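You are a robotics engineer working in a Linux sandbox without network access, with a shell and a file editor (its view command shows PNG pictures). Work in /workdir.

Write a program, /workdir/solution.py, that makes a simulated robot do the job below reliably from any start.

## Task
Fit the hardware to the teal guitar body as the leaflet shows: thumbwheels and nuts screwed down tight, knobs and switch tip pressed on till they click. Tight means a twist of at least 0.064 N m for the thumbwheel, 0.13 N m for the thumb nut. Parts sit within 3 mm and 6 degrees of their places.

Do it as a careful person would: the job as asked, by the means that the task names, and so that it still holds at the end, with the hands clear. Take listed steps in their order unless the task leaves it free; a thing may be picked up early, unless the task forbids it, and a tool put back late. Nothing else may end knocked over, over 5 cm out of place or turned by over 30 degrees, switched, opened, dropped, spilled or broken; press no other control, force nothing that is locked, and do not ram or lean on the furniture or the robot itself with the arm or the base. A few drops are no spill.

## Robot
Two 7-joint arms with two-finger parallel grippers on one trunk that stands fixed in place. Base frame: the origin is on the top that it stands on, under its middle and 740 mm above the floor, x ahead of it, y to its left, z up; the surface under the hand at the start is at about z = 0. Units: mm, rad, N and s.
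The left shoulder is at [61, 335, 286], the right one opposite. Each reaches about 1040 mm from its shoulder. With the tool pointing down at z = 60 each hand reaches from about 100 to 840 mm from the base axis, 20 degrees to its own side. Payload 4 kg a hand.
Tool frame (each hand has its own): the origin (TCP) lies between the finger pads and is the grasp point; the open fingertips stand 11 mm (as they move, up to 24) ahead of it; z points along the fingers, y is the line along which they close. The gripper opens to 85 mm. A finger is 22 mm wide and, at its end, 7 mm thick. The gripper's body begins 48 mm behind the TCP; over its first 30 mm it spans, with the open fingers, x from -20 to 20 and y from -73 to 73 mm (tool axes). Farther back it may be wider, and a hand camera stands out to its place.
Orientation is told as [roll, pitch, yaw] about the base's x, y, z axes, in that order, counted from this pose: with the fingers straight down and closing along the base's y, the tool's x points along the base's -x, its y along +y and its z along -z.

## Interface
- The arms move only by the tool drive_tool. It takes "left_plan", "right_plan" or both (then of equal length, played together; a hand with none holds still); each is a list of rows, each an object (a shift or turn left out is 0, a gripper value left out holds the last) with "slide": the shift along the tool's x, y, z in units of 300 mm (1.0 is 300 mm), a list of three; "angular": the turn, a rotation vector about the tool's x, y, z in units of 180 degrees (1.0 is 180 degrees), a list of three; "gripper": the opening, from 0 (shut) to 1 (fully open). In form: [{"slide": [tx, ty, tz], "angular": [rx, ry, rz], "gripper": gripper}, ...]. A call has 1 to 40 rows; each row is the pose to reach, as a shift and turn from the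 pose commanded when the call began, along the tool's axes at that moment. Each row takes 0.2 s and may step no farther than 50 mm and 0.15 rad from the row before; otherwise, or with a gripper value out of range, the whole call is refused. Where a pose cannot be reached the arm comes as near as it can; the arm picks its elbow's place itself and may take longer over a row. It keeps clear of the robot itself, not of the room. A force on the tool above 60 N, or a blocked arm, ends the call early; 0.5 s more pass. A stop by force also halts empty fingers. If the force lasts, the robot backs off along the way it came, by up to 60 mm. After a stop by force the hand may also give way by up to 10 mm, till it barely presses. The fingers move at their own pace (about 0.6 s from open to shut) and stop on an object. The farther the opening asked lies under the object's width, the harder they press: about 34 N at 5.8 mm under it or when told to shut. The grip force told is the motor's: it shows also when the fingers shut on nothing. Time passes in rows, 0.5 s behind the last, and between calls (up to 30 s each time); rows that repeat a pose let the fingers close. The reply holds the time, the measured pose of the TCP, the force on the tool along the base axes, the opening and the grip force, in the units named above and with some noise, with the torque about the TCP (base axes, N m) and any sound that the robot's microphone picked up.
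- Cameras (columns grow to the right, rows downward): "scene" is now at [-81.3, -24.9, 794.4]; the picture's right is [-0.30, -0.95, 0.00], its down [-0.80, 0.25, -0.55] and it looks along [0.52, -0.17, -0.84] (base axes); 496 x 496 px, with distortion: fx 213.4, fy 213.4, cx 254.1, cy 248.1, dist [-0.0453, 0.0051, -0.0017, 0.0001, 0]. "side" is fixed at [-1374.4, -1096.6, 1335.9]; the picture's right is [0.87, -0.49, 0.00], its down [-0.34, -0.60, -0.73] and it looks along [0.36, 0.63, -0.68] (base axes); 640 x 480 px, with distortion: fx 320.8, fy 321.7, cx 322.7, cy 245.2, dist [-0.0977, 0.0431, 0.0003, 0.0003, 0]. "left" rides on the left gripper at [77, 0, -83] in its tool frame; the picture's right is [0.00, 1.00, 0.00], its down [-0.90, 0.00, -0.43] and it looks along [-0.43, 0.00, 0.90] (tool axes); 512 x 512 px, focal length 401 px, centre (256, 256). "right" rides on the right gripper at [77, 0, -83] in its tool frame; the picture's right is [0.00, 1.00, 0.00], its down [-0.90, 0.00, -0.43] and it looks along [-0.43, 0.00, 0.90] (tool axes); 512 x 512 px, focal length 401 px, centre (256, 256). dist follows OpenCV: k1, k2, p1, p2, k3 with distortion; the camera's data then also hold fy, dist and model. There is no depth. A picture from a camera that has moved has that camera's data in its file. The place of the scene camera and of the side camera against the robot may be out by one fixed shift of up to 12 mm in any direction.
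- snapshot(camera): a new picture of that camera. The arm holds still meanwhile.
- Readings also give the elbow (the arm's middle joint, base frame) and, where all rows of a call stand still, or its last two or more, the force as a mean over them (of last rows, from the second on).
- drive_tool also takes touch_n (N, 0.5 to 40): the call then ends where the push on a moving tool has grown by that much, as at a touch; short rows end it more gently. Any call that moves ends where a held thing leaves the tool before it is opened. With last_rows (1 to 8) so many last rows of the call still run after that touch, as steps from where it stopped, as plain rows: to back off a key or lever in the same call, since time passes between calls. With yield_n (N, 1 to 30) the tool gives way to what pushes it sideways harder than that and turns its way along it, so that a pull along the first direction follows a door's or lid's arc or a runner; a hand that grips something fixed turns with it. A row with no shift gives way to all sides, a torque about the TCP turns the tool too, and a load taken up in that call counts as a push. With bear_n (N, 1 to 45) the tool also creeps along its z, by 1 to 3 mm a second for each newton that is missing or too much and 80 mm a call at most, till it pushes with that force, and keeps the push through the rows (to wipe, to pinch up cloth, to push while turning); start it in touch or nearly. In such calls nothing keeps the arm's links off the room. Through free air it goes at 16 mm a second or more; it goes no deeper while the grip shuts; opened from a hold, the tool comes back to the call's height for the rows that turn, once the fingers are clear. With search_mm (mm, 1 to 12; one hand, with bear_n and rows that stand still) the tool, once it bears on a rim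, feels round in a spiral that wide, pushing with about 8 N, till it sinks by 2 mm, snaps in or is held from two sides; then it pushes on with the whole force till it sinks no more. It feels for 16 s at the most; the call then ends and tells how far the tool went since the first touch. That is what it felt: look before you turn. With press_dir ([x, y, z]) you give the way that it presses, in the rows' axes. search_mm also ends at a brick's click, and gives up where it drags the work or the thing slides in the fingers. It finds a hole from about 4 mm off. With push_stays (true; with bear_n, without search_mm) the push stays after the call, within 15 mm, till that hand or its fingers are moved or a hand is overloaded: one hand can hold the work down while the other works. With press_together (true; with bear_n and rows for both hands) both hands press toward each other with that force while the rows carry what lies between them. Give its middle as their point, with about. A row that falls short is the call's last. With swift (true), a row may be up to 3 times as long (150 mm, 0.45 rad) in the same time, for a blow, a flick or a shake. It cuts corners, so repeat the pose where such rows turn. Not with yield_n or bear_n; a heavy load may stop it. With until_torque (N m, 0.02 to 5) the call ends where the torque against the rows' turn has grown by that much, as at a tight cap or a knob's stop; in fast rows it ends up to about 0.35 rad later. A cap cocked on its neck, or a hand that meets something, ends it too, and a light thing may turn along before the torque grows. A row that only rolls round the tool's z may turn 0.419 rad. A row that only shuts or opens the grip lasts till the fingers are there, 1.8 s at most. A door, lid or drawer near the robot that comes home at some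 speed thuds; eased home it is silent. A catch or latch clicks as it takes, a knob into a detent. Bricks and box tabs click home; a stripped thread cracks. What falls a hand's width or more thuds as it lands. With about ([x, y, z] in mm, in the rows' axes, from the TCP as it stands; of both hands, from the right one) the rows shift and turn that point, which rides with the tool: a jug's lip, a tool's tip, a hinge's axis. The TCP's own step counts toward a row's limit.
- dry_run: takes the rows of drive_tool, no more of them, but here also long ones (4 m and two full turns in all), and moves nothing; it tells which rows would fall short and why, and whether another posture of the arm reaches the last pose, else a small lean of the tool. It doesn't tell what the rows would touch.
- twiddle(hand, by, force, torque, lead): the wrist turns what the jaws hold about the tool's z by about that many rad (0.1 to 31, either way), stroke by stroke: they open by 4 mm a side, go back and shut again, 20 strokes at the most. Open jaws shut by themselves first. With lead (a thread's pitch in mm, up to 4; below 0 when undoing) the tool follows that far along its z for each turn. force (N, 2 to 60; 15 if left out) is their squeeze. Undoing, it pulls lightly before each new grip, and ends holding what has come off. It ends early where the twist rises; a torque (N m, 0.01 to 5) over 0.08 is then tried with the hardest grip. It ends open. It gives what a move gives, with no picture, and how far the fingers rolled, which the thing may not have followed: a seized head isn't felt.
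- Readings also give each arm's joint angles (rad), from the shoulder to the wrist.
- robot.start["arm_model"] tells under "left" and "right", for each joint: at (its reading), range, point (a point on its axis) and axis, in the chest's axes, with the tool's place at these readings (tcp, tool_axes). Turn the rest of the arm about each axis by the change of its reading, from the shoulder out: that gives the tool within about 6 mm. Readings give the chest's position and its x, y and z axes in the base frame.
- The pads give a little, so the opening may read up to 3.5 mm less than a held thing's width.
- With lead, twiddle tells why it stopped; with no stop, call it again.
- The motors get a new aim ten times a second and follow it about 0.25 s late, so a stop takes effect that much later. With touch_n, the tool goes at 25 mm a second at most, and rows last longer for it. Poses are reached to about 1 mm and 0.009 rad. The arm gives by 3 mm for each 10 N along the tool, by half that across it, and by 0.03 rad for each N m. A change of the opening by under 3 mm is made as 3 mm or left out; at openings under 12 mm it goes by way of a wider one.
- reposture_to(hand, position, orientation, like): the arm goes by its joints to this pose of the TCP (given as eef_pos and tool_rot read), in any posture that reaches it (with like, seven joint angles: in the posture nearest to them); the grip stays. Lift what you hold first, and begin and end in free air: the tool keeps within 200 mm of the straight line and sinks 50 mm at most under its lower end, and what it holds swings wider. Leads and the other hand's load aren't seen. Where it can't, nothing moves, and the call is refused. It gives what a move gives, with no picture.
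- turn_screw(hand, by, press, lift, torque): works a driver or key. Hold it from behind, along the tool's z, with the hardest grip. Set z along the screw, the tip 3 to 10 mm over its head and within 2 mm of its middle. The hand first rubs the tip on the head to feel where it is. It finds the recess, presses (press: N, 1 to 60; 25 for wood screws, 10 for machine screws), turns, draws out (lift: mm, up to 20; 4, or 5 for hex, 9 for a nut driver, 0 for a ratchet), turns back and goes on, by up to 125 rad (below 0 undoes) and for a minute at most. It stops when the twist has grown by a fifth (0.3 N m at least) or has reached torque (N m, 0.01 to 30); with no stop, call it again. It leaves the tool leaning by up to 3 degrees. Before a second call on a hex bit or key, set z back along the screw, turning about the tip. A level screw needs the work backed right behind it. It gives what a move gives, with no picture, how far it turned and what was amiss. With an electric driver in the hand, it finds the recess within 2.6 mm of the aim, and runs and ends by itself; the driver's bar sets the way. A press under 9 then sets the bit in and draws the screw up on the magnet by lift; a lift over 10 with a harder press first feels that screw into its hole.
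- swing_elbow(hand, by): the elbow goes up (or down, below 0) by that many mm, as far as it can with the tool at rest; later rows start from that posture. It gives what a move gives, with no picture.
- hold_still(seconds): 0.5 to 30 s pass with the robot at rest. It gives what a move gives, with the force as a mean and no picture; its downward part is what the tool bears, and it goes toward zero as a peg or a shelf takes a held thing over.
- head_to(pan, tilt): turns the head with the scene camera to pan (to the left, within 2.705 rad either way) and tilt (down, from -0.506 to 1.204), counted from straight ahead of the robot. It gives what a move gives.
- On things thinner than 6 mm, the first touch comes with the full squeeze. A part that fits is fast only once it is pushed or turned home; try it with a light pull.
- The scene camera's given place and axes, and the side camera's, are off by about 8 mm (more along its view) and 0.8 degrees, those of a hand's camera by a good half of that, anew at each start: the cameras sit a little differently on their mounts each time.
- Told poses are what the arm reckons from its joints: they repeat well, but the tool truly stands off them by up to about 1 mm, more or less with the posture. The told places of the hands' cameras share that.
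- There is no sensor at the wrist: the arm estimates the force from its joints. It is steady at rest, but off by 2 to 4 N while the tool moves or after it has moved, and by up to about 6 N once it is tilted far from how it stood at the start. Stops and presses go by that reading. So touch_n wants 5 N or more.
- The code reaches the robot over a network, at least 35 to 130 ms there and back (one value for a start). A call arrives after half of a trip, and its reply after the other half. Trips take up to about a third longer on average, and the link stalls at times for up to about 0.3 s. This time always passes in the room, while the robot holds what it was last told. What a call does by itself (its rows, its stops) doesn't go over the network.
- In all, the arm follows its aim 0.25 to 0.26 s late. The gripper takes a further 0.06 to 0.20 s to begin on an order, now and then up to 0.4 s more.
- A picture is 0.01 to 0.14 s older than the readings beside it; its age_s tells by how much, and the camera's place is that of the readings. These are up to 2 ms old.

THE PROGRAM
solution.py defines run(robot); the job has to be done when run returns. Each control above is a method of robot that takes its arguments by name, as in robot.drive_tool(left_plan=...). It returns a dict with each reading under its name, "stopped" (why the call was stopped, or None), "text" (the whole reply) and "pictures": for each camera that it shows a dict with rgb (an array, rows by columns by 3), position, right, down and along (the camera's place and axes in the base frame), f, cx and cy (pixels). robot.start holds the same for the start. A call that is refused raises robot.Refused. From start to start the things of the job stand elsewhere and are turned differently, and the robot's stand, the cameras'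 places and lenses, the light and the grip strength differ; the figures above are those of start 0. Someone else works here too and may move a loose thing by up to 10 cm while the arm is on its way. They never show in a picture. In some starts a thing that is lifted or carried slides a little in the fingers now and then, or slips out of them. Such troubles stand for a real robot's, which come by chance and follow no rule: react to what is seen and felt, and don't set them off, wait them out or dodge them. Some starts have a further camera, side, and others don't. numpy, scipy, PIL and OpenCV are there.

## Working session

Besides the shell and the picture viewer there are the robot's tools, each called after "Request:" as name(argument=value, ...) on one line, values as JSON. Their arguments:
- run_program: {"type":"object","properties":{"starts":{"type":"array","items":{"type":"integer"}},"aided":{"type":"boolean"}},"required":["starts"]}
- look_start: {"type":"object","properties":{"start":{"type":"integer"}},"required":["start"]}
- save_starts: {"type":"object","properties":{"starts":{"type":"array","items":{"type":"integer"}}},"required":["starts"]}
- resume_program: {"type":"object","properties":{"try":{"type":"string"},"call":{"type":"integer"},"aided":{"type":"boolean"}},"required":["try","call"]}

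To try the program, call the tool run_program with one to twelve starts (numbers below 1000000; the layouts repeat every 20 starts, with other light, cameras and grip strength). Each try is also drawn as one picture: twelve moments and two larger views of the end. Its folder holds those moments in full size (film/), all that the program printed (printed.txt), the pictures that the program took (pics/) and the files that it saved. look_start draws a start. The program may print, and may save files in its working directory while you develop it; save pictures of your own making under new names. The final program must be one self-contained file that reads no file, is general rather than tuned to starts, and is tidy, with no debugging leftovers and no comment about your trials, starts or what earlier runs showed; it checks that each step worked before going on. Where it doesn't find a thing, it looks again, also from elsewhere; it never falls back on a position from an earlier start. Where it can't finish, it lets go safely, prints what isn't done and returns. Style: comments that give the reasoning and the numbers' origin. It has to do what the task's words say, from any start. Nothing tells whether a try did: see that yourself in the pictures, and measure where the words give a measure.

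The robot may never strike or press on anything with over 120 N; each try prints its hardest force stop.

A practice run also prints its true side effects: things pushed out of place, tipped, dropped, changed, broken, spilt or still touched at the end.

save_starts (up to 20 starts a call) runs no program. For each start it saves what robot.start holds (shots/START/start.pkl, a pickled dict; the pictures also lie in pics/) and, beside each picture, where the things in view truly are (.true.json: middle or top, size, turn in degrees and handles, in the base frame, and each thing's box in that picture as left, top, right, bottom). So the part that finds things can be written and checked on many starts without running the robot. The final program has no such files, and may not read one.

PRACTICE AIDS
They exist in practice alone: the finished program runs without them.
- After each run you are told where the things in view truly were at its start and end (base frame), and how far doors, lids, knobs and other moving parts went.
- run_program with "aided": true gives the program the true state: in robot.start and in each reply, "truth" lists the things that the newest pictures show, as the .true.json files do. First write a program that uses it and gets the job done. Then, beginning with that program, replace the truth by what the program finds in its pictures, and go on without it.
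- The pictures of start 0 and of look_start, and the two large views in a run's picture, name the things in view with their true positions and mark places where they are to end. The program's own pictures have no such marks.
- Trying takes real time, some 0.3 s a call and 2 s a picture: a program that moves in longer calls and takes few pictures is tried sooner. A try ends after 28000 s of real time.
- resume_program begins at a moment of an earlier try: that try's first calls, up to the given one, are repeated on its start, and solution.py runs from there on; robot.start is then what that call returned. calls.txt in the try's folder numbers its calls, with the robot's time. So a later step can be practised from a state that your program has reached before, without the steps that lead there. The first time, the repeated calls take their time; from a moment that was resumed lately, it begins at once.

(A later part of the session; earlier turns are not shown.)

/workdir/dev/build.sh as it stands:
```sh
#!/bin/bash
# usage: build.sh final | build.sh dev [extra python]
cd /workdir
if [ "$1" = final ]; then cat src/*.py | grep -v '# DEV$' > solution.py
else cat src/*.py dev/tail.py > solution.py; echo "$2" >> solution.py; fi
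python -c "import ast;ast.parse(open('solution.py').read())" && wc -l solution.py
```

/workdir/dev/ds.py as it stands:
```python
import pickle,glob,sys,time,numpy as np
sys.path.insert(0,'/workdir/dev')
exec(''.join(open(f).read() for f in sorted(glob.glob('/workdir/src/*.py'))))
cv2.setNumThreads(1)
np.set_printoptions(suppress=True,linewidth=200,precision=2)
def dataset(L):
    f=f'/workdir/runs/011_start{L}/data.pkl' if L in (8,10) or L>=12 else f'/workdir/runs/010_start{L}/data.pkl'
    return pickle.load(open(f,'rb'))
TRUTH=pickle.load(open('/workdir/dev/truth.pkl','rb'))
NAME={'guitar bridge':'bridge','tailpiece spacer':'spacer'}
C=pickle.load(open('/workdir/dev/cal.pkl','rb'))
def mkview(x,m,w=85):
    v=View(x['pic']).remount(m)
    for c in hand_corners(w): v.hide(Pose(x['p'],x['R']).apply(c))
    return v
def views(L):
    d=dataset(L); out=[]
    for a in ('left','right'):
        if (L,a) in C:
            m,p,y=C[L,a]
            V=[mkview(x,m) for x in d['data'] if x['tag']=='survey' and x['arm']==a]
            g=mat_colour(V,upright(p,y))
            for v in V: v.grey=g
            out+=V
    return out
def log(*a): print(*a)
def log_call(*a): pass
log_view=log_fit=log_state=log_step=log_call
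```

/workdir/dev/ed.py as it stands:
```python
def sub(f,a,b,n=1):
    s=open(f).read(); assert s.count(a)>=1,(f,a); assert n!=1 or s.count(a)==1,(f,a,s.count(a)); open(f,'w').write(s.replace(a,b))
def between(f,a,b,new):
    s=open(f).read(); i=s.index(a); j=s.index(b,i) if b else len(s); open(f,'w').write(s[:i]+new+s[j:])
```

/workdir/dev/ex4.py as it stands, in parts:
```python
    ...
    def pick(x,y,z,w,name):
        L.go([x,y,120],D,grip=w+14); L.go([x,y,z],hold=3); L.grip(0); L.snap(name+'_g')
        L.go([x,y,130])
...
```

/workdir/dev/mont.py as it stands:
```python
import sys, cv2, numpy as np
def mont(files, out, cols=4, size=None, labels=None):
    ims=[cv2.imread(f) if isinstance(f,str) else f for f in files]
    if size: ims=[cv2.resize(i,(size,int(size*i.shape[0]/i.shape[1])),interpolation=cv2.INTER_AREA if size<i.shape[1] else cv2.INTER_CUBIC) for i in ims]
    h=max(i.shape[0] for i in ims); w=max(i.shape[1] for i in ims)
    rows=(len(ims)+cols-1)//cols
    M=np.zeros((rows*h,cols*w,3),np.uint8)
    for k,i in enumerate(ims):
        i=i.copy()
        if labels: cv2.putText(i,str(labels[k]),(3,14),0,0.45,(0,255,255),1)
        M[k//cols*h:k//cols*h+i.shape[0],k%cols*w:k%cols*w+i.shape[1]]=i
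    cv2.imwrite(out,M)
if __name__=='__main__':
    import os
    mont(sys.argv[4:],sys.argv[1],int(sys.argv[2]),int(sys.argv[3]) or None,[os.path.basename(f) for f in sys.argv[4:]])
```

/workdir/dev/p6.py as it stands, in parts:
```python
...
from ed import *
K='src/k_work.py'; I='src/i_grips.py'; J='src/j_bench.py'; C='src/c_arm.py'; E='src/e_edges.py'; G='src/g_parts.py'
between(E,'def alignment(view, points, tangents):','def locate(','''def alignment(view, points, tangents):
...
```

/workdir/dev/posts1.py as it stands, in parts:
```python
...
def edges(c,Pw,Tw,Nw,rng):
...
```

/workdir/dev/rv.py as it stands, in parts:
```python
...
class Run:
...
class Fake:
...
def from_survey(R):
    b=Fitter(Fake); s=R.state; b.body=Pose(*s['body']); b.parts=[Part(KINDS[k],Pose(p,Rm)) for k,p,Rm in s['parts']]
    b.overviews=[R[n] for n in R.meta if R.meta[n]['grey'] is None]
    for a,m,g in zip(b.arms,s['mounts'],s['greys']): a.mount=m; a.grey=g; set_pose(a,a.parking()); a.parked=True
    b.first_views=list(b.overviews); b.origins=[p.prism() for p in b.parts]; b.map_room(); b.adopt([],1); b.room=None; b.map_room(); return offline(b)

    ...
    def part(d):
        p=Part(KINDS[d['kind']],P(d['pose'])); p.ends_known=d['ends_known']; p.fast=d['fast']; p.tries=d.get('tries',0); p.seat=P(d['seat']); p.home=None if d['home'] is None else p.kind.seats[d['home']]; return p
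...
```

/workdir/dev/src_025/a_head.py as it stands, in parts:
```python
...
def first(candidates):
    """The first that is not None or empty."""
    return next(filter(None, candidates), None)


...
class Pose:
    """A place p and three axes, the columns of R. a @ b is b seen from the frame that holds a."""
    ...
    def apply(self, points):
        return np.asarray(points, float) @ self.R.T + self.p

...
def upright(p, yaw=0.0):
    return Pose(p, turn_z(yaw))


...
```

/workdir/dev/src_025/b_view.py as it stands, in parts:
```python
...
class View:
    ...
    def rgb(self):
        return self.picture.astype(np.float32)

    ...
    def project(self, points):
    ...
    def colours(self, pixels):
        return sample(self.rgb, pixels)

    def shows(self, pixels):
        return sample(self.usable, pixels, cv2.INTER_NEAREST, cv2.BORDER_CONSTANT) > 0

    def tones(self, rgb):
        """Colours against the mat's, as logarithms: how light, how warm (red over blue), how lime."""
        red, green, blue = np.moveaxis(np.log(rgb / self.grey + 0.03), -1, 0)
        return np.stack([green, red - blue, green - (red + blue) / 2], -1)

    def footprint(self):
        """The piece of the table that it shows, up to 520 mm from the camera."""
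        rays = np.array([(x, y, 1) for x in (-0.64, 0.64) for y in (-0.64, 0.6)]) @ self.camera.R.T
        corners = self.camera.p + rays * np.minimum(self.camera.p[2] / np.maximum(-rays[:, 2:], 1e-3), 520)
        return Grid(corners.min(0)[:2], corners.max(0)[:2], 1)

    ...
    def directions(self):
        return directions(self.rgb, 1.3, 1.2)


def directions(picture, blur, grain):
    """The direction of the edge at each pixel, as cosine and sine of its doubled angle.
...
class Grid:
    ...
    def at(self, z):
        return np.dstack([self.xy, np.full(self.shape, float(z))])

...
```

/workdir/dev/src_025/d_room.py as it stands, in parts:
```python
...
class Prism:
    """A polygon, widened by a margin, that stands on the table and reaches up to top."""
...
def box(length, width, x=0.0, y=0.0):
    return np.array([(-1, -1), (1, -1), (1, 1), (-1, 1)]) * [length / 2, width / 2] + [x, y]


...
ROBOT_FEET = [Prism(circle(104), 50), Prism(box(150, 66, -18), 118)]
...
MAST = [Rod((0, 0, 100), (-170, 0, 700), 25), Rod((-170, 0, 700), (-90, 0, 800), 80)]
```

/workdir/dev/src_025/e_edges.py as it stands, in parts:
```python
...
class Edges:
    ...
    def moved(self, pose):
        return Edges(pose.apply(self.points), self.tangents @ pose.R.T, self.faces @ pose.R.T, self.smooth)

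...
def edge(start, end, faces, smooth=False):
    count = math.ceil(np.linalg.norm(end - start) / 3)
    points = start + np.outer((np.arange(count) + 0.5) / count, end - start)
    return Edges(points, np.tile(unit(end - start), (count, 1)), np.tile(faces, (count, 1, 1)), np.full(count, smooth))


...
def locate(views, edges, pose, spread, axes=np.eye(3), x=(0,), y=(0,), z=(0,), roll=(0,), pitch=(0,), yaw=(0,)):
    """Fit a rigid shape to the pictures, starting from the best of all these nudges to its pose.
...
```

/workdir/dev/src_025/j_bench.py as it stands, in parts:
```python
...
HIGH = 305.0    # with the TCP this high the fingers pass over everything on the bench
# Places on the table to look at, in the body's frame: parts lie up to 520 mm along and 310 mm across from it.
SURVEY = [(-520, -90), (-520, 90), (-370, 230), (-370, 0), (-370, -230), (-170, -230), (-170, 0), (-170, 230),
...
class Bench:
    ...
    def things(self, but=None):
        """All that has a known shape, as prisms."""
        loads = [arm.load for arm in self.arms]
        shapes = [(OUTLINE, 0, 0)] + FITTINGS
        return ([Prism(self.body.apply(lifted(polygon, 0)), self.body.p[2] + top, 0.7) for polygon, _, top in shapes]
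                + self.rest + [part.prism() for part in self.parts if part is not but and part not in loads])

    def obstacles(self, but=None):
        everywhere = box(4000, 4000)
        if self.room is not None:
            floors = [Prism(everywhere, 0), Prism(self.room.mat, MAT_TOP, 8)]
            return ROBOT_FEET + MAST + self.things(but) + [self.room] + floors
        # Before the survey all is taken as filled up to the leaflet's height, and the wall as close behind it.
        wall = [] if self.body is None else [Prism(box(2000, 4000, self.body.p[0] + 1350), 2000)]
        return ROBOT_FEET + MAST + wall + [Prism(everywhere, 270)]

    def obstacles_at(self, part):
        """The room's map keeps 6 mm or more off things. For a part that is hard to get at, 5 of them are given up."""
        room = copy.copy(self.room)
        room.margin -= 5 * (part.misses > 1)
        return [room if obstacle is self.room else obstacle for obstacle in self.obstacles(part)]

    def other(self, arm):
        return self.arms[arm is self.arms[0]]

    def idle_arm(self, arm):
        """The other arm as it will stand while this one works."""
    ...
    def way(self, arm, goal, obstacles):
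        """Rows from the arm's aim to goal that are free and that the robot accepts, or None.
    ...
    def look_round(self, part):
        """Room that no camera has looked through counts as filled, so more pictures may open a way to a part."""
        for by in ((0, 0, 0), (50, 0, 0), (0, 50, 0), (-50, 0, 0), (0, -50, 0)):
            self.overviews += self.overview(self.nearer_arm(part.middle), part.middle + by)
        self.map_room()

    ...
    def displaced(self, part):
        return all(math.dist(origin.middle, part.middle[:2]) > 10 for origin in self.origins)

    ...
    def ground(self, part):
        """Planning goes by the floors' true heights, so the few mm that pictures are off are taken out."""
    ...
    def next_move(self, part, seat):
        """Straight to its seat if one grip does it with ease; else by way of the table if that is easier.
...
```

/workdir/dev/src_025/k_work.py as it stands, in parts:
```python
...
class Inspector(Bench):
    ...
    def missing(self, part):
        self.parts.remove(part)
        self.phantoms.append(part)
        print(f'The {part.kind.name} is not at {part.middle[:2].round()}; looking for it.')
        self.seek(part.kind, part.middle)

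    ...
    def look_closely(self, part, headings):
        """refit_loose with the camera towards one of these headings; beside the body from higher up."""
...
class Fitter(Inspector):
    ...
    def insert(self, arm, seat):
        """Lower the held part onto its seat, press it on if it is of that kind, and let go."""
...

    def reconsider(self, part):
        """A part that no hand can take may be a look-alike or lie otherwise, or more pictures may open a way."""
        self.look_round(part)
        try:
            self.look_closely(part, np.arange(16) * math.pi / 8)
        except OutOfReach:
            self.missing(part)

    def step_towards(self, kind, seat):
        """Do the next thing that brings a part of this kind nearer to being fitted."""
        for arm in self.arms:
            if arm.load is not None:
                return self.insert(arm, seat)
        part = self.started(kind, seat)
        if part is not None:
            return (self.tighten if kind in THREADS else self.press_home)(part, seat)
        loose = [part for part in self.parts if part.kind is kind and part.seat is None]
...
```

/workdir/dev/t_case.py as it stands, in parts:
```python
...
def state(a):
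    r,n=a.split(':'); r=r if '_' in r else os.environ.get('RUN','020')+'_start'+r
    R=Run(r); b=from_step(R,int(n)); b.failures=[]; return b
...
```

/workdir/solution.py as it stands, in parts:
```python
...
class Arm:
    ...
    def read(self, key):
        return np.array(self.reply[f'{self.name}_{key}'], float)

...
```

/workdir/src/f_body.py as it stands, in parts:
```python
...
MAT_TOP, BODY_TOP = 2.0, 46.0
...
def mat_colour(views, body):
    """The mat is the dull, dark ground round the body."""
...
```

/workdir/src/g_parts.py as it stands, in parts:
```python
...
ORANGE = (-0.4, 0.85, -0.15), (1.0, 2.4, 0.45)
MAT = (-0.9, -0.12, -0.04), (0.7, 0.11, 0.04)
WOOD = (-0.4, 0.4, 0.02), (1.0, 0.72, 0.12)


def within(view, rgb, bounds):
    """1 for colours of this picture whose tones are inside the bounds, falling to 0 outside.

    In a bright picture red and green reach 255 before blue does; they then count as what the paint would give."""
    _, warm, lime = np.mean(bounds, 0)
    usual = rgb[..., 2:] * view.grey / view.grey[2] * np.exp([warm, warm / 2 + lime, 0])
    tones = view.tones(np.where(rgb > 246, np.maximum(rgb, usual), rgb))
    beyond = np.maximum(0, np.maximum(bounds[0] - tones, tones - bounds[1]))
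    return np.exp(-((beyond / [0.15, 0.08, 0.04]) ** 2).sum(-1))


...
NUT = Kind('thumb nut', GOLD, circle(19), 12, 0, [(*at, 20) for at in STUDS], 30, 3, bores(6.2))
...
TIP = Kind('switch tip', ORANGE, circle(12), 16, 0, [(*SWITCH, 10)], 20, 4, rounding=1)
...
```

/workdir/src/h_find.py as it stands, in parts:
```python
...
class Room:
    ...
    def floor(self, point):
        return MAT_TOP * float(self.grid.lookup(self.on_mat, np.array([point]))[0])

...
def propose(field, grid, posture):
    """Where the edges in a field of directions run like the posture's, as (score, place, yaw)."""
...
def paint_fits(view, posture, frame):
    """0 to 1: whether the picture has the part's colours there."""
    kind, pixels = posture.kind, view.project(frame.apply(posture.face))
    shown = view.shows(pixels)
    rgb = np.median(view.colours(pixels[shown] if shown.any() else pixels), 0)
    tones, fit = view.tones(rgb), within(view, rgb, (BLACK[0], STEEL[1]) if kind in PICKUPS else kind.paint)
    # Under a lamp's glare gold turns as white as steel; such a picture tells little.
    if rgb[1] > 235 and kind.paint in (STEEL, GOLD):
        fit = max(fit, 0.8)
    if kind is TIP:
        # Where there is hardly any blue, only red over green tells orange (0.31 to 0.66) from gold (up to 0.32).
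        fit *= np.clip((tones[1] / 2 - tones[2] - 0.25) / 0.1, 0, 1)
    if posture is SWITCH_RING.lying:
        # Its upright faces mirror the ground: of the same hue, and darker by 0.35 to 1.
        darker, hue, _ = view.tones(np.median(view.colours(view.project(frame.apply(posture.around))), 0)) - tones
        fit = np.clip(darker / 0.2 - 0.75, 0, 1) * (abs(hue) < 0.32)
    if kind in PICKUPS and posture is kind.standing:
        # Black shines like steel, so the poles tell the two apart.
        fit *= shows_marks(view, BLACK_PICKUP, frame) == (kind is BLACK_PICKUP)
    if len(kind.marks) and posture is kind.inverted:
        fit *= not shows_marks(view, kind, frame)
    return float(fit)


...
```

View /workdir/dev/v/m.png

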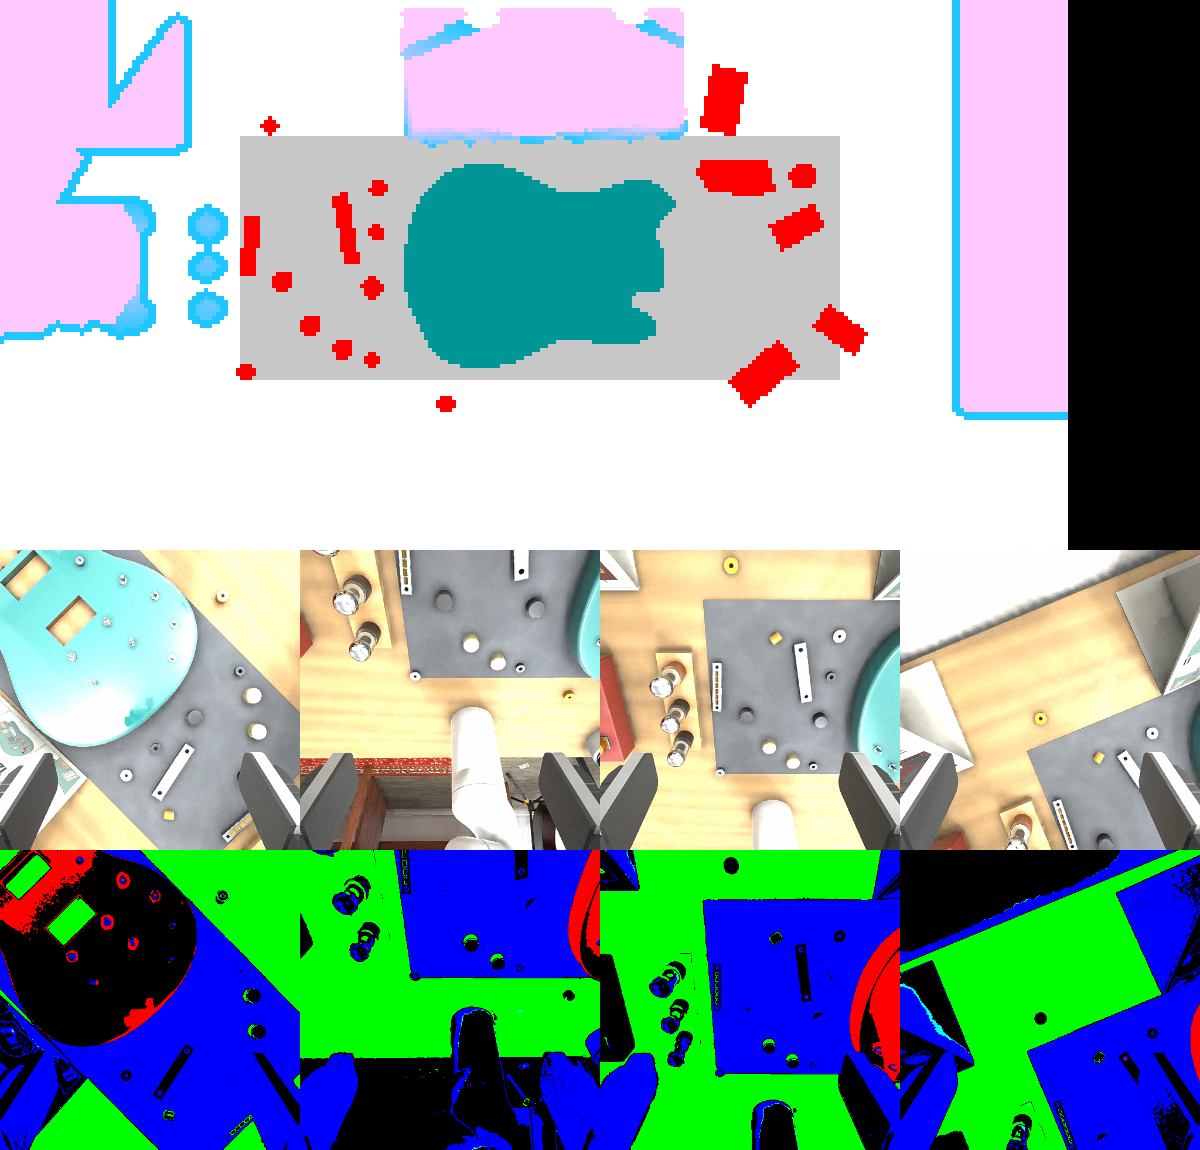

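```bash
cd /workdir; cat > /tmp/t1.py <<'EOF'
import sys; sys.path.insert(0,'/workdir/dev')
from rv import *
R=Run('025_start102'); s=R.state; body=Pose(*s['body'])
vs=[R[n] for n in R.meta if R.meta[n]['grey'] is None and R.meta[n]['arm']=='left']; g=mat_colour(vs,body)
b=from_survey(R)
for v in vs: v.grey=g
import ds
v=R[6]; v.grey=g
px=np.array([(775-600)/300*512,(638-550)/300*512]); ray=v.camera.R@np.r_[(px-v.centre)/v.focal,1]; P=v.camera.p+ray*(8-v.camera.p[2])/ray[2]; print(P)
for v in vs:
    grid=v.footprint(); pixels=v.project(grid.at(8)); f=directions(v.colours(pixels),0.8,2.5)*v.shows(pixels)[...,None]
    for sc,place,yaw in propose(f,grid,TIP.lying):
        if math.dist(place,P[:2])<6:
            fr=upright([*place,1],yaw); rgb=np.median(v.colours(v.project(fr.apply(TIP.lying.face))),0); t=v.tones(rgb)
            fr2,m=locate([v],TIP.edges.moved(TIP.lying.offset),fr,[1,1,0,0,0,.05])
            print(v.n,round(sc,2),place,rgb.round(),t.round(2),'rg',round(t[1]/2-t[2],2),'within',within(v,rgb,ORANGE).round(2),paint_fits(v,TIP.lying,fr),m)
for k,p,Rm in s['parts']:
    if k=='thumb nut':
        for v in vs:
            fr=Pose(p,Rm); px=v.project(fr.apply(NUT.standing.face))
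            if v.shows(px).all(): rgb=np.median(v.colours(px),0); t=v.tones(rgb); print('nut',v.n,rgb.round(),t.round(2),round(t[1]/2-t[2],2),paint_fits(v,NUT.standing,fr))
EOF
python /tmp/t1.py 2>&1 | grep -v ^found
```

```text
[461.02 341.26   8.  ]
2 0.8 [459.65 342.6 ] [255. 253. 128.] [0.48 0.73 0.32] rg 0.04 within 1.0 0.0 [0.79]
3 0.8 [462.16 341.65] [255. 254. 149.] [0.48 0.58 0.25] rg 0.04 within 1.0 0.0 [0.81]
6 0.88 [460.4  339.87] [254. 231. 114.] [0.39 0.84 0.29] rg 0.13 within 1.0 0.0 [0.88]
7 0.82 [460.09 340.36] [253. 228. 103.] [0.38 0.94 0.33] rg 0.14 within 1.0 0.0 [0.82]
8 0.81 [461.66 338.2 ] [254. 249. 135.] [0.46 0.67 0.28] rg 0.05 within 1.0 0.0 [0.83]
9 0.31 [462.54 338.19] [254. 254. 140.] [0.48 0.64 0.28] rg 0.04 within 1.0 0.0 [0.87]
nut 2 [254. 233.  88.] [0.4  1.08 0.42] 0.12 1.0
nut 6 [255. 254. 108.] [0.48 0.9  0.41] 0.04 1.0
nut 7 [255. 253. 103.] [0.48 0.94 0.43] 0.04 1.0
nut 8 [255. 254. 215.] [0.48 0.23 0.08] 0.04 1.0
nut 9 [255. 254. 110.] [0.48 0.88 0.4 ] 0.04 1.0
nut 3 [255. 255. 247.] [0.48 0.09 0.01] 0.04 1.0
nut 4 [250. 201.  80.] [0.25 1.16 0.33] 0.25 1.0
nut 5 [255. 254. 155.] [0.48 0.55 0.24] 0.04 1.0
```

```bash
cd /workdir; cat > /tmp/e2.py <<'EOF'
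import sys; sys.path.insert(0,'/workdir/dev')
from ed import *
sub('src/h_find.py','''        fit *= np.clip((tones[1] / 2 - tones[2] - 0.25) / 0.1, 0, 1)
''','''        fit *= np.clip((tones[1] / 2 - tones[2] - 0.25) / 0.1, 0.8 * (rgb[0] > SATURATED), 1)
''')
sub('src/g_parts.py','np.where(rgb > 246,','np.where(rgb > SATURATED,')
sub('src/g_parts.py','''WOOD = (-0.4, 0.4, 0.02), (1.0, 0.72, 0.12)
''','''WOOD = (-0.4, 0.4, 0.02), (1.0, 0.72, 0.12)
SATURATED = 246     # 255 less the pictures' grain; a level above this may truly be any higher
''')
EOF
python /tmp/e2.py; cat dev/t_case.py; RUN=025 python dev/t_b.py 106:160 2>&1 | grep -v ^found; RUN=025 python dev/t_s.py 106:160 2>&1 | grep -v ^found; grep -n "" runs/025_start106*/printed.txt | tail -60 | cut -c1-220
```

```text
"""t_case.py start:n ...: the state at the step after picture n; what would be done."""
import sys; sys.path.insert(0,'/workdir/dev')
from rv import *
import ds
def state(a):
    r,n=a.split(':'); r=r if '_' in r else os.environ.get('RUN','020')+'_start'+r
    R=Run(r); b=from_step(R,int(n)); b.failures=[]; return b
def show(a):
    b=state(a); out=''
    for p in b.parts:
        if p.kind is b.kind and p.seat is None and b.displaced(p):
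            b.ground(p)
            t=time.process_time(); out+='%s %s %s leans %s tilt %.0f %s low %.1f floor %.0f\n'%(a,p.kind.name,p.middle.round(),p.leans,np.degrees(arccos(abs(p.up[2]))),'stands' if p.stands else 'lies' if p.lies else 'inverted',p.pose.apply(p.kind.corners)[:,2].min(),b.room.floor(p.middle))
            m=b.next_move(p,b.seat)
            out+='    %s %.0fs\n'%(m and (m.arm.name,round(m.cost,2),m.width,p.frame.local(m.pick.p).round(1),(p.frame.R.T@m.pick.R[:,2]).round(2),m.target.p.round(),round(m.target.R[2,2],1)),time.process_time()-t)
    return out or a+' no displaced part\n'
if __name__=='__main__':
    from multiprocessing import Pool
    for r in Pool(2,maxtasksperchild=1).imap(show,sys.argv[1:]): print(r,end='',flush=True)
106:160
[-3. -3. 12. -1.] left 12.103547526961833 1.4 [ 529. -225.    6.] [ 0.43 -0.   -0.9 ] [-0.9  0.  -0.4]
[-6.6 -1.1 -4.2 -6.6] left 12.103547526961833 2.2 [ 529. -225.    9.] [ 0.68 -0.01 -0.73] [ 0.7 -0.   0.7]
[-9.4 -9.4 20.1 -1. ] left 12.103547526961833 1.1 [ 528. -225.    5.] [ 0.3  -0.   -0.96] [-1.   0.  -0.3]
[-9.4 -9.4 20.1 -1. ] right 12.103547526961833 1.1 [ 528. -225.    5.] [ 0.3  -0.   -0.96] [-1.   0.  -0.3]
[-10.3  -2.4 -10.3 -10.3] left 12.103547526961833 1.8 [ 529. -225.    8.] [ 0.56 -0.01 -0.83] [-0.8  0.  -0.6]
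[-12. -12.  12.  -1.] left 12.103547526961833 1.8 [ 529. -225.    8.] [ 0.56 -0.01 -0.83] [ 0.8 -0.   0.6]
 only room blocks
[-26.7 -26.7   8.3   8.3] right 16 1.2 [ 523. -221.    5.] [ 0.    0.15 -0.99] [0.  1.  0.1]
[-26.7 -26.7   8.3   8.3] right 16 1.2 [ 523. -221.    5.] [ 0.    0.15 -0.99] [-0.  -1.  -0.1]
[-26.8 -26.8   8.7   8.7] right 16 0.6 [ 523. -225.    4.] [ 0.  0. -1.] [0. 1. 0.]
[-26.8 -26.8   8.7   8.7] right 16 0.6 [ 523. -225.    4.] [ 0.  0. -1.] [-0. -1.  0.]
[-27. -27.   9.   9.] left 16 1.2 [ 523. -230.    5.] [-0.   -0.15 -0.99] [ 0.   1.  -0.1]
[-27. -27.   9.   9.] right 16 1.2 [ 523. -230.    5.] [-0.   -0.15 -0.99] [ 0.   1.  -0.1]
[522. 528. 534. 540. 546. 552. 558. 564. 570. 576. 582. 588. 594. 600. 606. 612. 618. 624. 630. 636. 642. 648.]
[  0   0   0   0 162 216 282 282 282 282 282 282 282 282 282 282 282 282 282 282 282 282]
106:160
  -3.2 [-22.  87.] | 114 0 0 | 114 0 0
  -4.9 [-38.  68.] | 114 0 0 | 114 0 0
  -4.7 [-50.  51.] | 114 0 0 | 114 0 0
  -4.3 [-46.  28.] | 114 0 0 | 114 0 0
  -4.0 [-29.   8.] | 114 0 0 | 114 0 0
  -4.0 [-24.   0.] | 38 0 0 | 38 0 0
  -3.8 [-29.  -7.] | 114 0 0 | 114 0 0
  -3.9 [-26. -15.] | 114 0 0 | 114 0 0
  -4.0 [-26. -25.] | 114 0 0 | 114 0 0
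  -4.8 [-46. -77.] | 114 0 0 | 114 0 0
  -4.2 [-24. -87.] | 114 0 0 | 114 0 0
1:Trying again: the left arm was stopped on its way: stopped in row 15 (left hand): the held thing left the tool; the commanded pose is now the measured one.
2:The switch tip is not at [399. 335.]; looking for it.
3:Trying again: the switch tip has left the fingers.
4:Trying again: neither hand gets over the switch tip.
5:The switch tip is not at [ 523. -226.]; looking for it.
6:Trying again: no hand had room to take a switch tip.
7:Trying again: neither hand gets over the switch tip.
8:The switch tip is not at [ 523. -225.]; looking for it.
9:Trying again: no switch tip is to be seen on the bench.
10:Trying again: neither hand gets over the switch tip.
11:The switch tip is not at [ 523. -226.]; looking for it.
12:Trying again: no hand had room to take a switch tip.
13:Trying again: neither hand gets over the switch tip.
14:The switch tip is not at [ 523. -225.]; looking for it.
15:Trying again: no switch tip is to be seen on the bench.
16:Trying again: neither hand gets over the switch tip.
17:The switch tip is not at [ 523. -226.]; looking for it.
18:Trying again: no hand had room to take a switch tip.
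19:gave up neither hand gets over the switch tip
20:Not done: switch tip, tone knob, tone knob, volume knob, volume knob.
21:Not done: switch tip.
```

```bash
cd /workdir; time python dev/t_sv.py 025_start102 024_start212 022_start65 2>&1 | grep -v "^found" | tail -30
```

```text
025_start102 19 18 t 38
   volume knob [222. 296.  10.] 0.92 NEW
   volume knob [258. 344.  10.] 0.91 NEW
   switch tip [461. 340.   8.] 0.69 NEW
   LOST volume knob [383. 484.   0.]
   LOST volume knob [436. 480.   0.]
024_start212 19 19 t 31
022_start65 19 19 t 37
real	1m47.631s
user	1m43.889s
sys	0m2.702s
```

```bash
cd /workdir; cat > /tmp/e3.py <<'EOF'
import sys; sys.path.insert(0,'/workdir/dev')
from ed import *
between('src/j_bench.py','    def obstacles_at(self, part):','    def other(self, arm):','''    def obstacles_at(self, part):
        """The room's map keeps 6 mm or more off things. For a part that is hard to get at, 5 of them are
        given up, and the fingertips may come down on the mat's edge."""
        if part.misses < 2:
            return self.obstacles(part)
        room = copy.copy(self.room)
        room.margin -= 5
        return ROBOT_FEET + MAST + self.things(part) + [room, Prism(EVERYWHERE, 0), Prism(room.mat, MAT_TOP / 8)]

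''')
sub('src/j_bench.py','''        everywhere = box(4000, 4000)
''','')
sub('src/j_bench.py','Prism(everywhere,','Prism(EVERYWHERE,',2)
sub('src/j_bench.py','''# Places on the table to look at,''','''EVERYWHERE = box(4000, 4000)
# Places on the table to look at,''')
sub('src/j_bench.py',', Prism(room.mat, MAT_TOP / 8)]',']')
between('src/k_work.py','    def reconsider(self, part):','    def step_towards(','''    def reconsider(self, part):
        """A part that no hand can take may be a look-alike or lie otherwise, or more pictures may open a way."""
        self.look_round(part)
        with contextlib.suppress(OutOfReach):
            if part.misses < 6:
                return self.look_closely(part, np.arange(16) * math.pi / 8)
        return self.missing(part)

''')
EOF
python /tmp/e3.py; cat dev/t_m.py | head -30; RUN=025 python dev/t_m.py 106:160 2>&1 | grep -v ^found
```

```text
import sys; sys.path.insert(0,'/workdir/dev')
import t_map
from t_case import *
def one(a):
    b=state(a)
    for p in b.parts: p.misses=2
    t_map.state=lambda a:b
    return t_map.one(a)
from multiprocessing import Pool
t_map.save(Pool(2,maxtasksperchild=1).map(one,sys.argv[1:],1))
```

```bash
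cd /workdir; cat > /tmp/e4.py <<'EOF'
import sys; sys.path.insert(0,'/workdir/dev')
from ed import *
between('src/j_bench.py','    def obstacles_at(self, part):','    def other(self, arm):','''    def obstacles_at(self, part):
        """The room's map keeps 6 mm or more off things. For a part that is hard to get at, 5 of them are
        given up, and if it is on the bare table the fingertips may come down on the mat's edge."""
        if part.misses < 2:
            return self.obstacles(part)
        room = copy.copy(self.room)
        room.margin -= 5
        floors = [Prism(EVERYWHERE, 0), Prism(room.mat, room.floor(part.middle), 8)]
        return ROBOT_FEET + MAST + self.things(part) + [room] + floors

''')
EOF
python /tmp/e4.py; cat > /tmp/t2.py <<'EOF'
import sys; sys.path.insert(0,'/workdir/dev')
from t_case import *
b=state('106:160'); p=first(p for p in b.parts if p.kind is b.kind and p.seat is None and b.displaced(p)); b.ground(p); p.misses=2
print(p.middle,b.room.floor(p.middle),b.room.mat)
t=time.time(); m=b.next_move(p,b.seat); print(time.time()-t, m and (m.arm.name,m.cost,m.width,m.pick.p,m.pick.R[:,2],m.target.p,m.target.R[2,2]))
EOF
RUN=025 python /tmp/t2.py 2>&1 | grep -v ^found; grep -n "" runs/025_start106*/calls.txt | tail -5 | cut -c1-200; ls runs/025_start106*
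```

```text
[ 522.84 -225.41    6.05] 0.0 [[ 186.   -545.36]
 [ 516.   -545.36]
 [ 516.    348.64]
 [ 186.    348.64]]
3.5746068954467773 ('left', np.float64(5.39464893815302), np.float64(12.103547526961833), array([ 518.49, -225.36,   27.88]), array([ 0.43, -0.  , -0.9 ]), array([462.34, 138.98,   8.05]), np.float64(-8.40192060842236e-12))
1984:1984 3239.2 s hold_still
1985:1985 3240.3 s hold_still
1986:1986 3240.4 s snapshot
1987:1987 3240.8 s dry_run
1988:1988 3248.1 s drive_tool
calls.txt
film
film.png
fits.pkl
log.txt
pics
printed.txt
solution.py
state.pkl
steps.pkl
views.pkl
```

```bash
cd /workdir; awk 'length>120' src/*.py | grep -v "# DEV$"; grep -n "within\|\.tones(" dev/tail.py; dev/build.sh dev; python -m pyflakes solution.py 2>&1 | head; (time python dev/sim.py 3 2>&1 | tail -4 | cut -c1-200); cp -r src dev/src_026
```

```text
2917 solution.py
python3.13: No module named pyflakes
L3 cpu 18 rows 2960
    switch tip: l4.3/-0.45 r2.6/1.08 r1.6 (8s)
real	0m25.769s
user	0m25.064s
sys	0m0.866s
```

Request:
run_program(starts=[102,106])

```text
start 102: the program ran to its end; ended at 2668 s after 1536 calls; force stops 0; side effects: none; picture: runs/026_start102/film.png
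truly, at the start (base frame, mm): tailpiece spacer middle [399.0, 245.0, 6.0], turned 63.0 degrees; guitar bridge middle [379.0, 436.0, 9.0], turned -94.0 degrees; tailpiece middle [405.0, 293.0, 8.0], turned 102.0 degrees; neck pickup middle [254.0, -449.0, 13.0], turned -34.0 degrees; pickup ring middle [598.0, -277.0, 4.0], turned 77.0 degrees; bridge pickup middle [408.0, -387.0, 13.0], turned 27.0 degrees; pickup ring middle [191.0, -336.0, 6.0], turned 41.0 degrees; pickguard middle [483.0, -294.0, 16.0], turned -90.0 degrees; switch ring middle [483.0, -395.0, 16.0], turned -90.0 degrees; thumbwheel middle [465.0, 243.0, 6.0], turned -167.0 degrees; thumb nut middle [560.0, 406.0, 6.0], turned -173.0 degrees; thumb nut middle [141.0, 143.0, 6.0], turned -155.0 degrees; volume knob middle [223.0, 296.0, 10.0], turned 168.0 degrees; volume knob middle [259.0, 344.0, 10.0], turned 88.0 degrees; tone knob middle [327.0, 387.0, 10.0], turned 139.0 degrees; tone knob middle [316.0, 253.0, 10.0], turned 97.0 degrees
truly, at the end (base frame, mm): tailpiece spacer middle [307.0, 103.0, 50.0], turned -82.0 degrees; guitar bridge middle [349.0, 53.0, 63.0], turned -90.0 degrees; tailpiece middle [349.0, 104.0, 60.0], turned 90.0 degrees; neck pickup middle [350.0, -85.0, 45.0], turned 90.0 degrees; pickup ring middle [348.0, 12.0, 50.0], turned 89.0 degrees; bridge pickup middle [349.0, 12.0, 45.0], turned 89.0 degrees; pickup ring middle [349.0, -85.0, 50.0], turned 90.0 degrees; pickguard middle [276.0, -68.0, 54.0], turned -90.0 degrees; switch ring middle [432.0, -140.0, 48.0], turned -45.0 degrees; thumb nut middle [307.0, 103.0, 72.0], turned 123.0 degrees; volume knob middle [251.0, 25.0, 56.0], turned 164.0 degrees; volume knob middle [232.0, 75.0, 56.0], turned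 74.0 degrees; tone knob middle [280.0, 160.0, 56.0], turned 48.0 degrees; tone knob middle [242.0, 125.0, 56.0], turned 112.0 degrees; valve cage middle [301.0, 750.0, 114.0], turned -90.0 degrees; cage nut middle [301.0, 626.0, 66.0], turned -90.0 degrees
The thumb nut is not at [138. 142.]; looking for it.
Trying again: the right arm was stopped on its way: stopped in row 14 (right hand): the held thing left the tool; the commanded pose is now the measured one.
All parts are fitted.

start 106: the program ran to its end; ended at 2573 s after 1477 calls; force stops 0; side effects: none; picture: runs/026_start106/film.png
truly, at the start (base frame, mm): tailpiece spacer middle [477.0, 304.0, 6.0], turned -16.0 degrees; guitar bridge middle [146.0, 124.0, 7.0], turned 162.0 degrees; tailpiece middle [629.0, 220.0, 6.0], turned 177.0 degrees; neck pickup middle [249.0, -378.0, 13.0], turned -168.0 degrees; pickup ring middle [415.0, -386.0, 6.0], turned 55.0 degrees; bridge pickup middle [269.0, -528.0, 13.0], turned 71.0 degrees; pickup ring middle [426.0, -499.0, 6.0], turned 170.0 degrees; pickguard middle [578.0, -402.0, 14.0], turned -111.0 degrees; switch ring middle [541.0, -496.0, 14.0], turned -111.0 degrees; thumbwheel middle [521.0, 226.0, 5.0], turned 116.0 degrees; thumbwheel middle [360.0, 128.0, 6.0], turned 178.0 degrees; thumb nut middle [168.0, 254.0, 6.0], turned -7.0 degrees; thumb nut middle [511.0, 160.0, 8.0], turned -17.0 degrees; volume knob middle [238.0, 218.0, 10.0], turned -73.0 degrees; volume knob middle [328.0, 288.0, 10.0], turned 162.0 degrees; tone knob middle [205.0, 141.0, 10.0], turned 98.0 degrees
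truly, at the end (base frame, mm): guitar bridge middle [349.0, -46.0, 63.0], turned 91.0 degrees; tailpiece middle [349.0, 4.0, 60.0], turned 90.0 degrees; neck pickup middle [349.0, -184.0, 45.0], turned -90.0 degrees; pickup ring middle [349.0, -184.0, 50.0], turned 90.0 degrees; bridge pickup middle [349.0, -88.0, 45.0], turned -90.0 degrees; pickup ring middle [350.0, -87.0, 50.0], turned -90.0 degrees; pickguard middle [276.0, -168.0, 54.0], turned -89.0 degrees; switch ring middle [433.0, -239.0, 48.0], turned -66.0 degrees; thumb nut middle [389.0, 4.0, 72.0], turned 2.0 degrees; thumb nut middle [307.0, 4.0, 72.0], turned 8.0 degrees; volume knob middle [251.0, -74.0, 56.0], turned -88.0 degrees; volume knob middle [233.0, -24.0, 56.0], turned 164.0 degrees; tone knob middle [242.0, 26.0, 56.0], turned 84.0 degrees; tone knob middle [280.0, 61.0, 56.0], turned -14.0 degrees; switch tip middle [433.0, -239.0, 63.0], turned 118.0 degrees; valve cage middle [301.0, 650.0, 114.0], turned -90.0 degrees
Trying again: the left arm was stopped: stopped in row 3 (left hand): the held thing left the tool; the commanded pose is now the measured one.
Trying again: the left arm was stopped on its way: stopped in row 9 (left hand): the held thing left the tool; the commanded pose is now the measured one.
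All parts are fitted.
```

```bash
cd /workdir; dev/build.sh final; grep -n -i "DEV\b\|log(\|log_\|pickle\|open(\|truth" solution.py; python - <<'EOF'
import ast,builtins
src=open('/workdir/solution.py').read(); ns={}
exec(compile(src,'solution.py','exec'),ns)
import symtable
def walk(t):
    for s in t.get_symbols():
        if s.is_global() and s.is_referenced() and s.get_name() not in ns and not hasattr(builtins,s.get_name()): print('undefined',t.get_name(),s.get_name())
    for c in t.get_children(): walk(c)
walk(symtable.symtable(src,'s','exec'))
# locals that are assigned but never read (left over from logging)
for f in ast.walk(ast.parse(src)):
    if isinstance(f,ast.FunctionDef):
        st={n.id for n in ast.walk(f) if isinstance(n,ast.Name) and isinstance(n.ctx,ast.Store)}; ld={n.id for n in ast.walk(f) if isinstance(n,ast.Name) and isinstance(n.ctx,ast.Load)}
        if st-ld-{'_'}: print('unused',f.name,st-ld-{'_'})
print('ok', max(map(len,src.splitlines())))
EOF
tail -3 runs/026_start102/printed.txt runs/026_start106/printed.txt; grep -h "^.*seat .* off" runs/026_start102/log.txt | tail -24 | cut -c1-130
```

```text
2653 solution.py
165:        red, green, blue = np.moveaxis(np.log(rgb / self.grey + 0.03), -1, 0)
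undefined top x
undefined top y
undefined top polygon
undefined top top
undefined top shoulder
undefined top places
undefined top diameter
undefined top low
undefined top high
undefined top at
undefined top k
undefined top side
undefined top wall
unused propose {'total'}
ok 120
   608 #49 seat thumbwheel off [ 0.09 -0.15  4.62] angle 0.0 match [0.68 0.74]
   618 #51 seat thumbwheel off [-0.03  0.37  5.29] angle 0.0 match [0.78 0.49]
   863 #53 seat thumbwheel off [0.03 0.13 0.29] angle 0.0 match [0.76 0.48]
   945 #62 seat bridge off [-0.05 -0.24 -0.01] angle 0.2 match [0.8  0.64]
  1021 #68 seat spacer off [-0.09 -0.76 -0.31] angle 0.0 match [0.84 0.74]
  1078 #74 seat spacer off [-0.1  -0.05 -1.  ] angle 0.0 match [0.7  0.72]
  1146 #80 seat tailpiece off [ 0.29 -0.25 -0.69] angle 0.1 match [0.82 0.73]
  1198 #86 seat thumb nut off [ 0.1  -0.09  6.06] angle 0.0 match [0.86 0.89]
  1208 #88 seat thumb nut off [ 0.12 -0.04  6.03] angle 0.0 match [0.83 0.87]
  1452 #90 seat thumb nut off [-0.28 -0.08 -0.6 ] angle 0.0 match [0.89 0.86]
  1566 #100 seat thumb nut off [0.3  0.24 5.9 ] angle 0.0 match [0.83 0.89]
  1576 #102 seat thumb nut off [0.35 0.1  6.21] angle 0.0 match [0.83 0.89]
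  1822 #104 seat thumb nut off [ 0.12 -0.02 -0.56] angle 0.0 match [0.89 0.88]
  1877 #110 seat bridge pickup off [0.53 0.26 0.3 ] angle 0.1 match [0.91 0.88]
  1936 #116 seat neck pickup off [-0.42  0.19  0.42] angle 0.0 match [0.91 0.84]
  2059 #126 seat pickup ring off [-0.26  0.7  -0.51] angle 0.9 match [0.79 0.96]
  2114 #132 seat pickup ring off [-0.28  0.15 -0.49] angle 0.3 match [0.88 0.8 ]
  2175 #138 seat pickguard off [-0.41  0.32 -0.56] angle 0.0 match [0.94 0.93]
  2228 #144 seat switch ring off [ 0.15 -0.05  1.4 ] angle 0.0 match [0.91 0.85]
  2408 #160 seat switch tip off [0.23 1.24 1.32] angle 0.0 match [0.79 0.84]
  2466 #166 seat tone knob off [-0.26  0.   -0.64] angle 0.0 match [0.86 0.74]
  2533 #172 seat tone knob off [ 0.39 -0.18  0.84] angle 0.0 match [0.87 0.72]
  2601 #178 seat volume knob off [-0.33  0.26 -0.28] angle 0.0 match [0.87 0.9 ]
  2660 #184 seat volume knob off [-0.28  0.12  0.01] angle 0.0 match [0.89 0.89]tail: option used in invalid context -- 3
```

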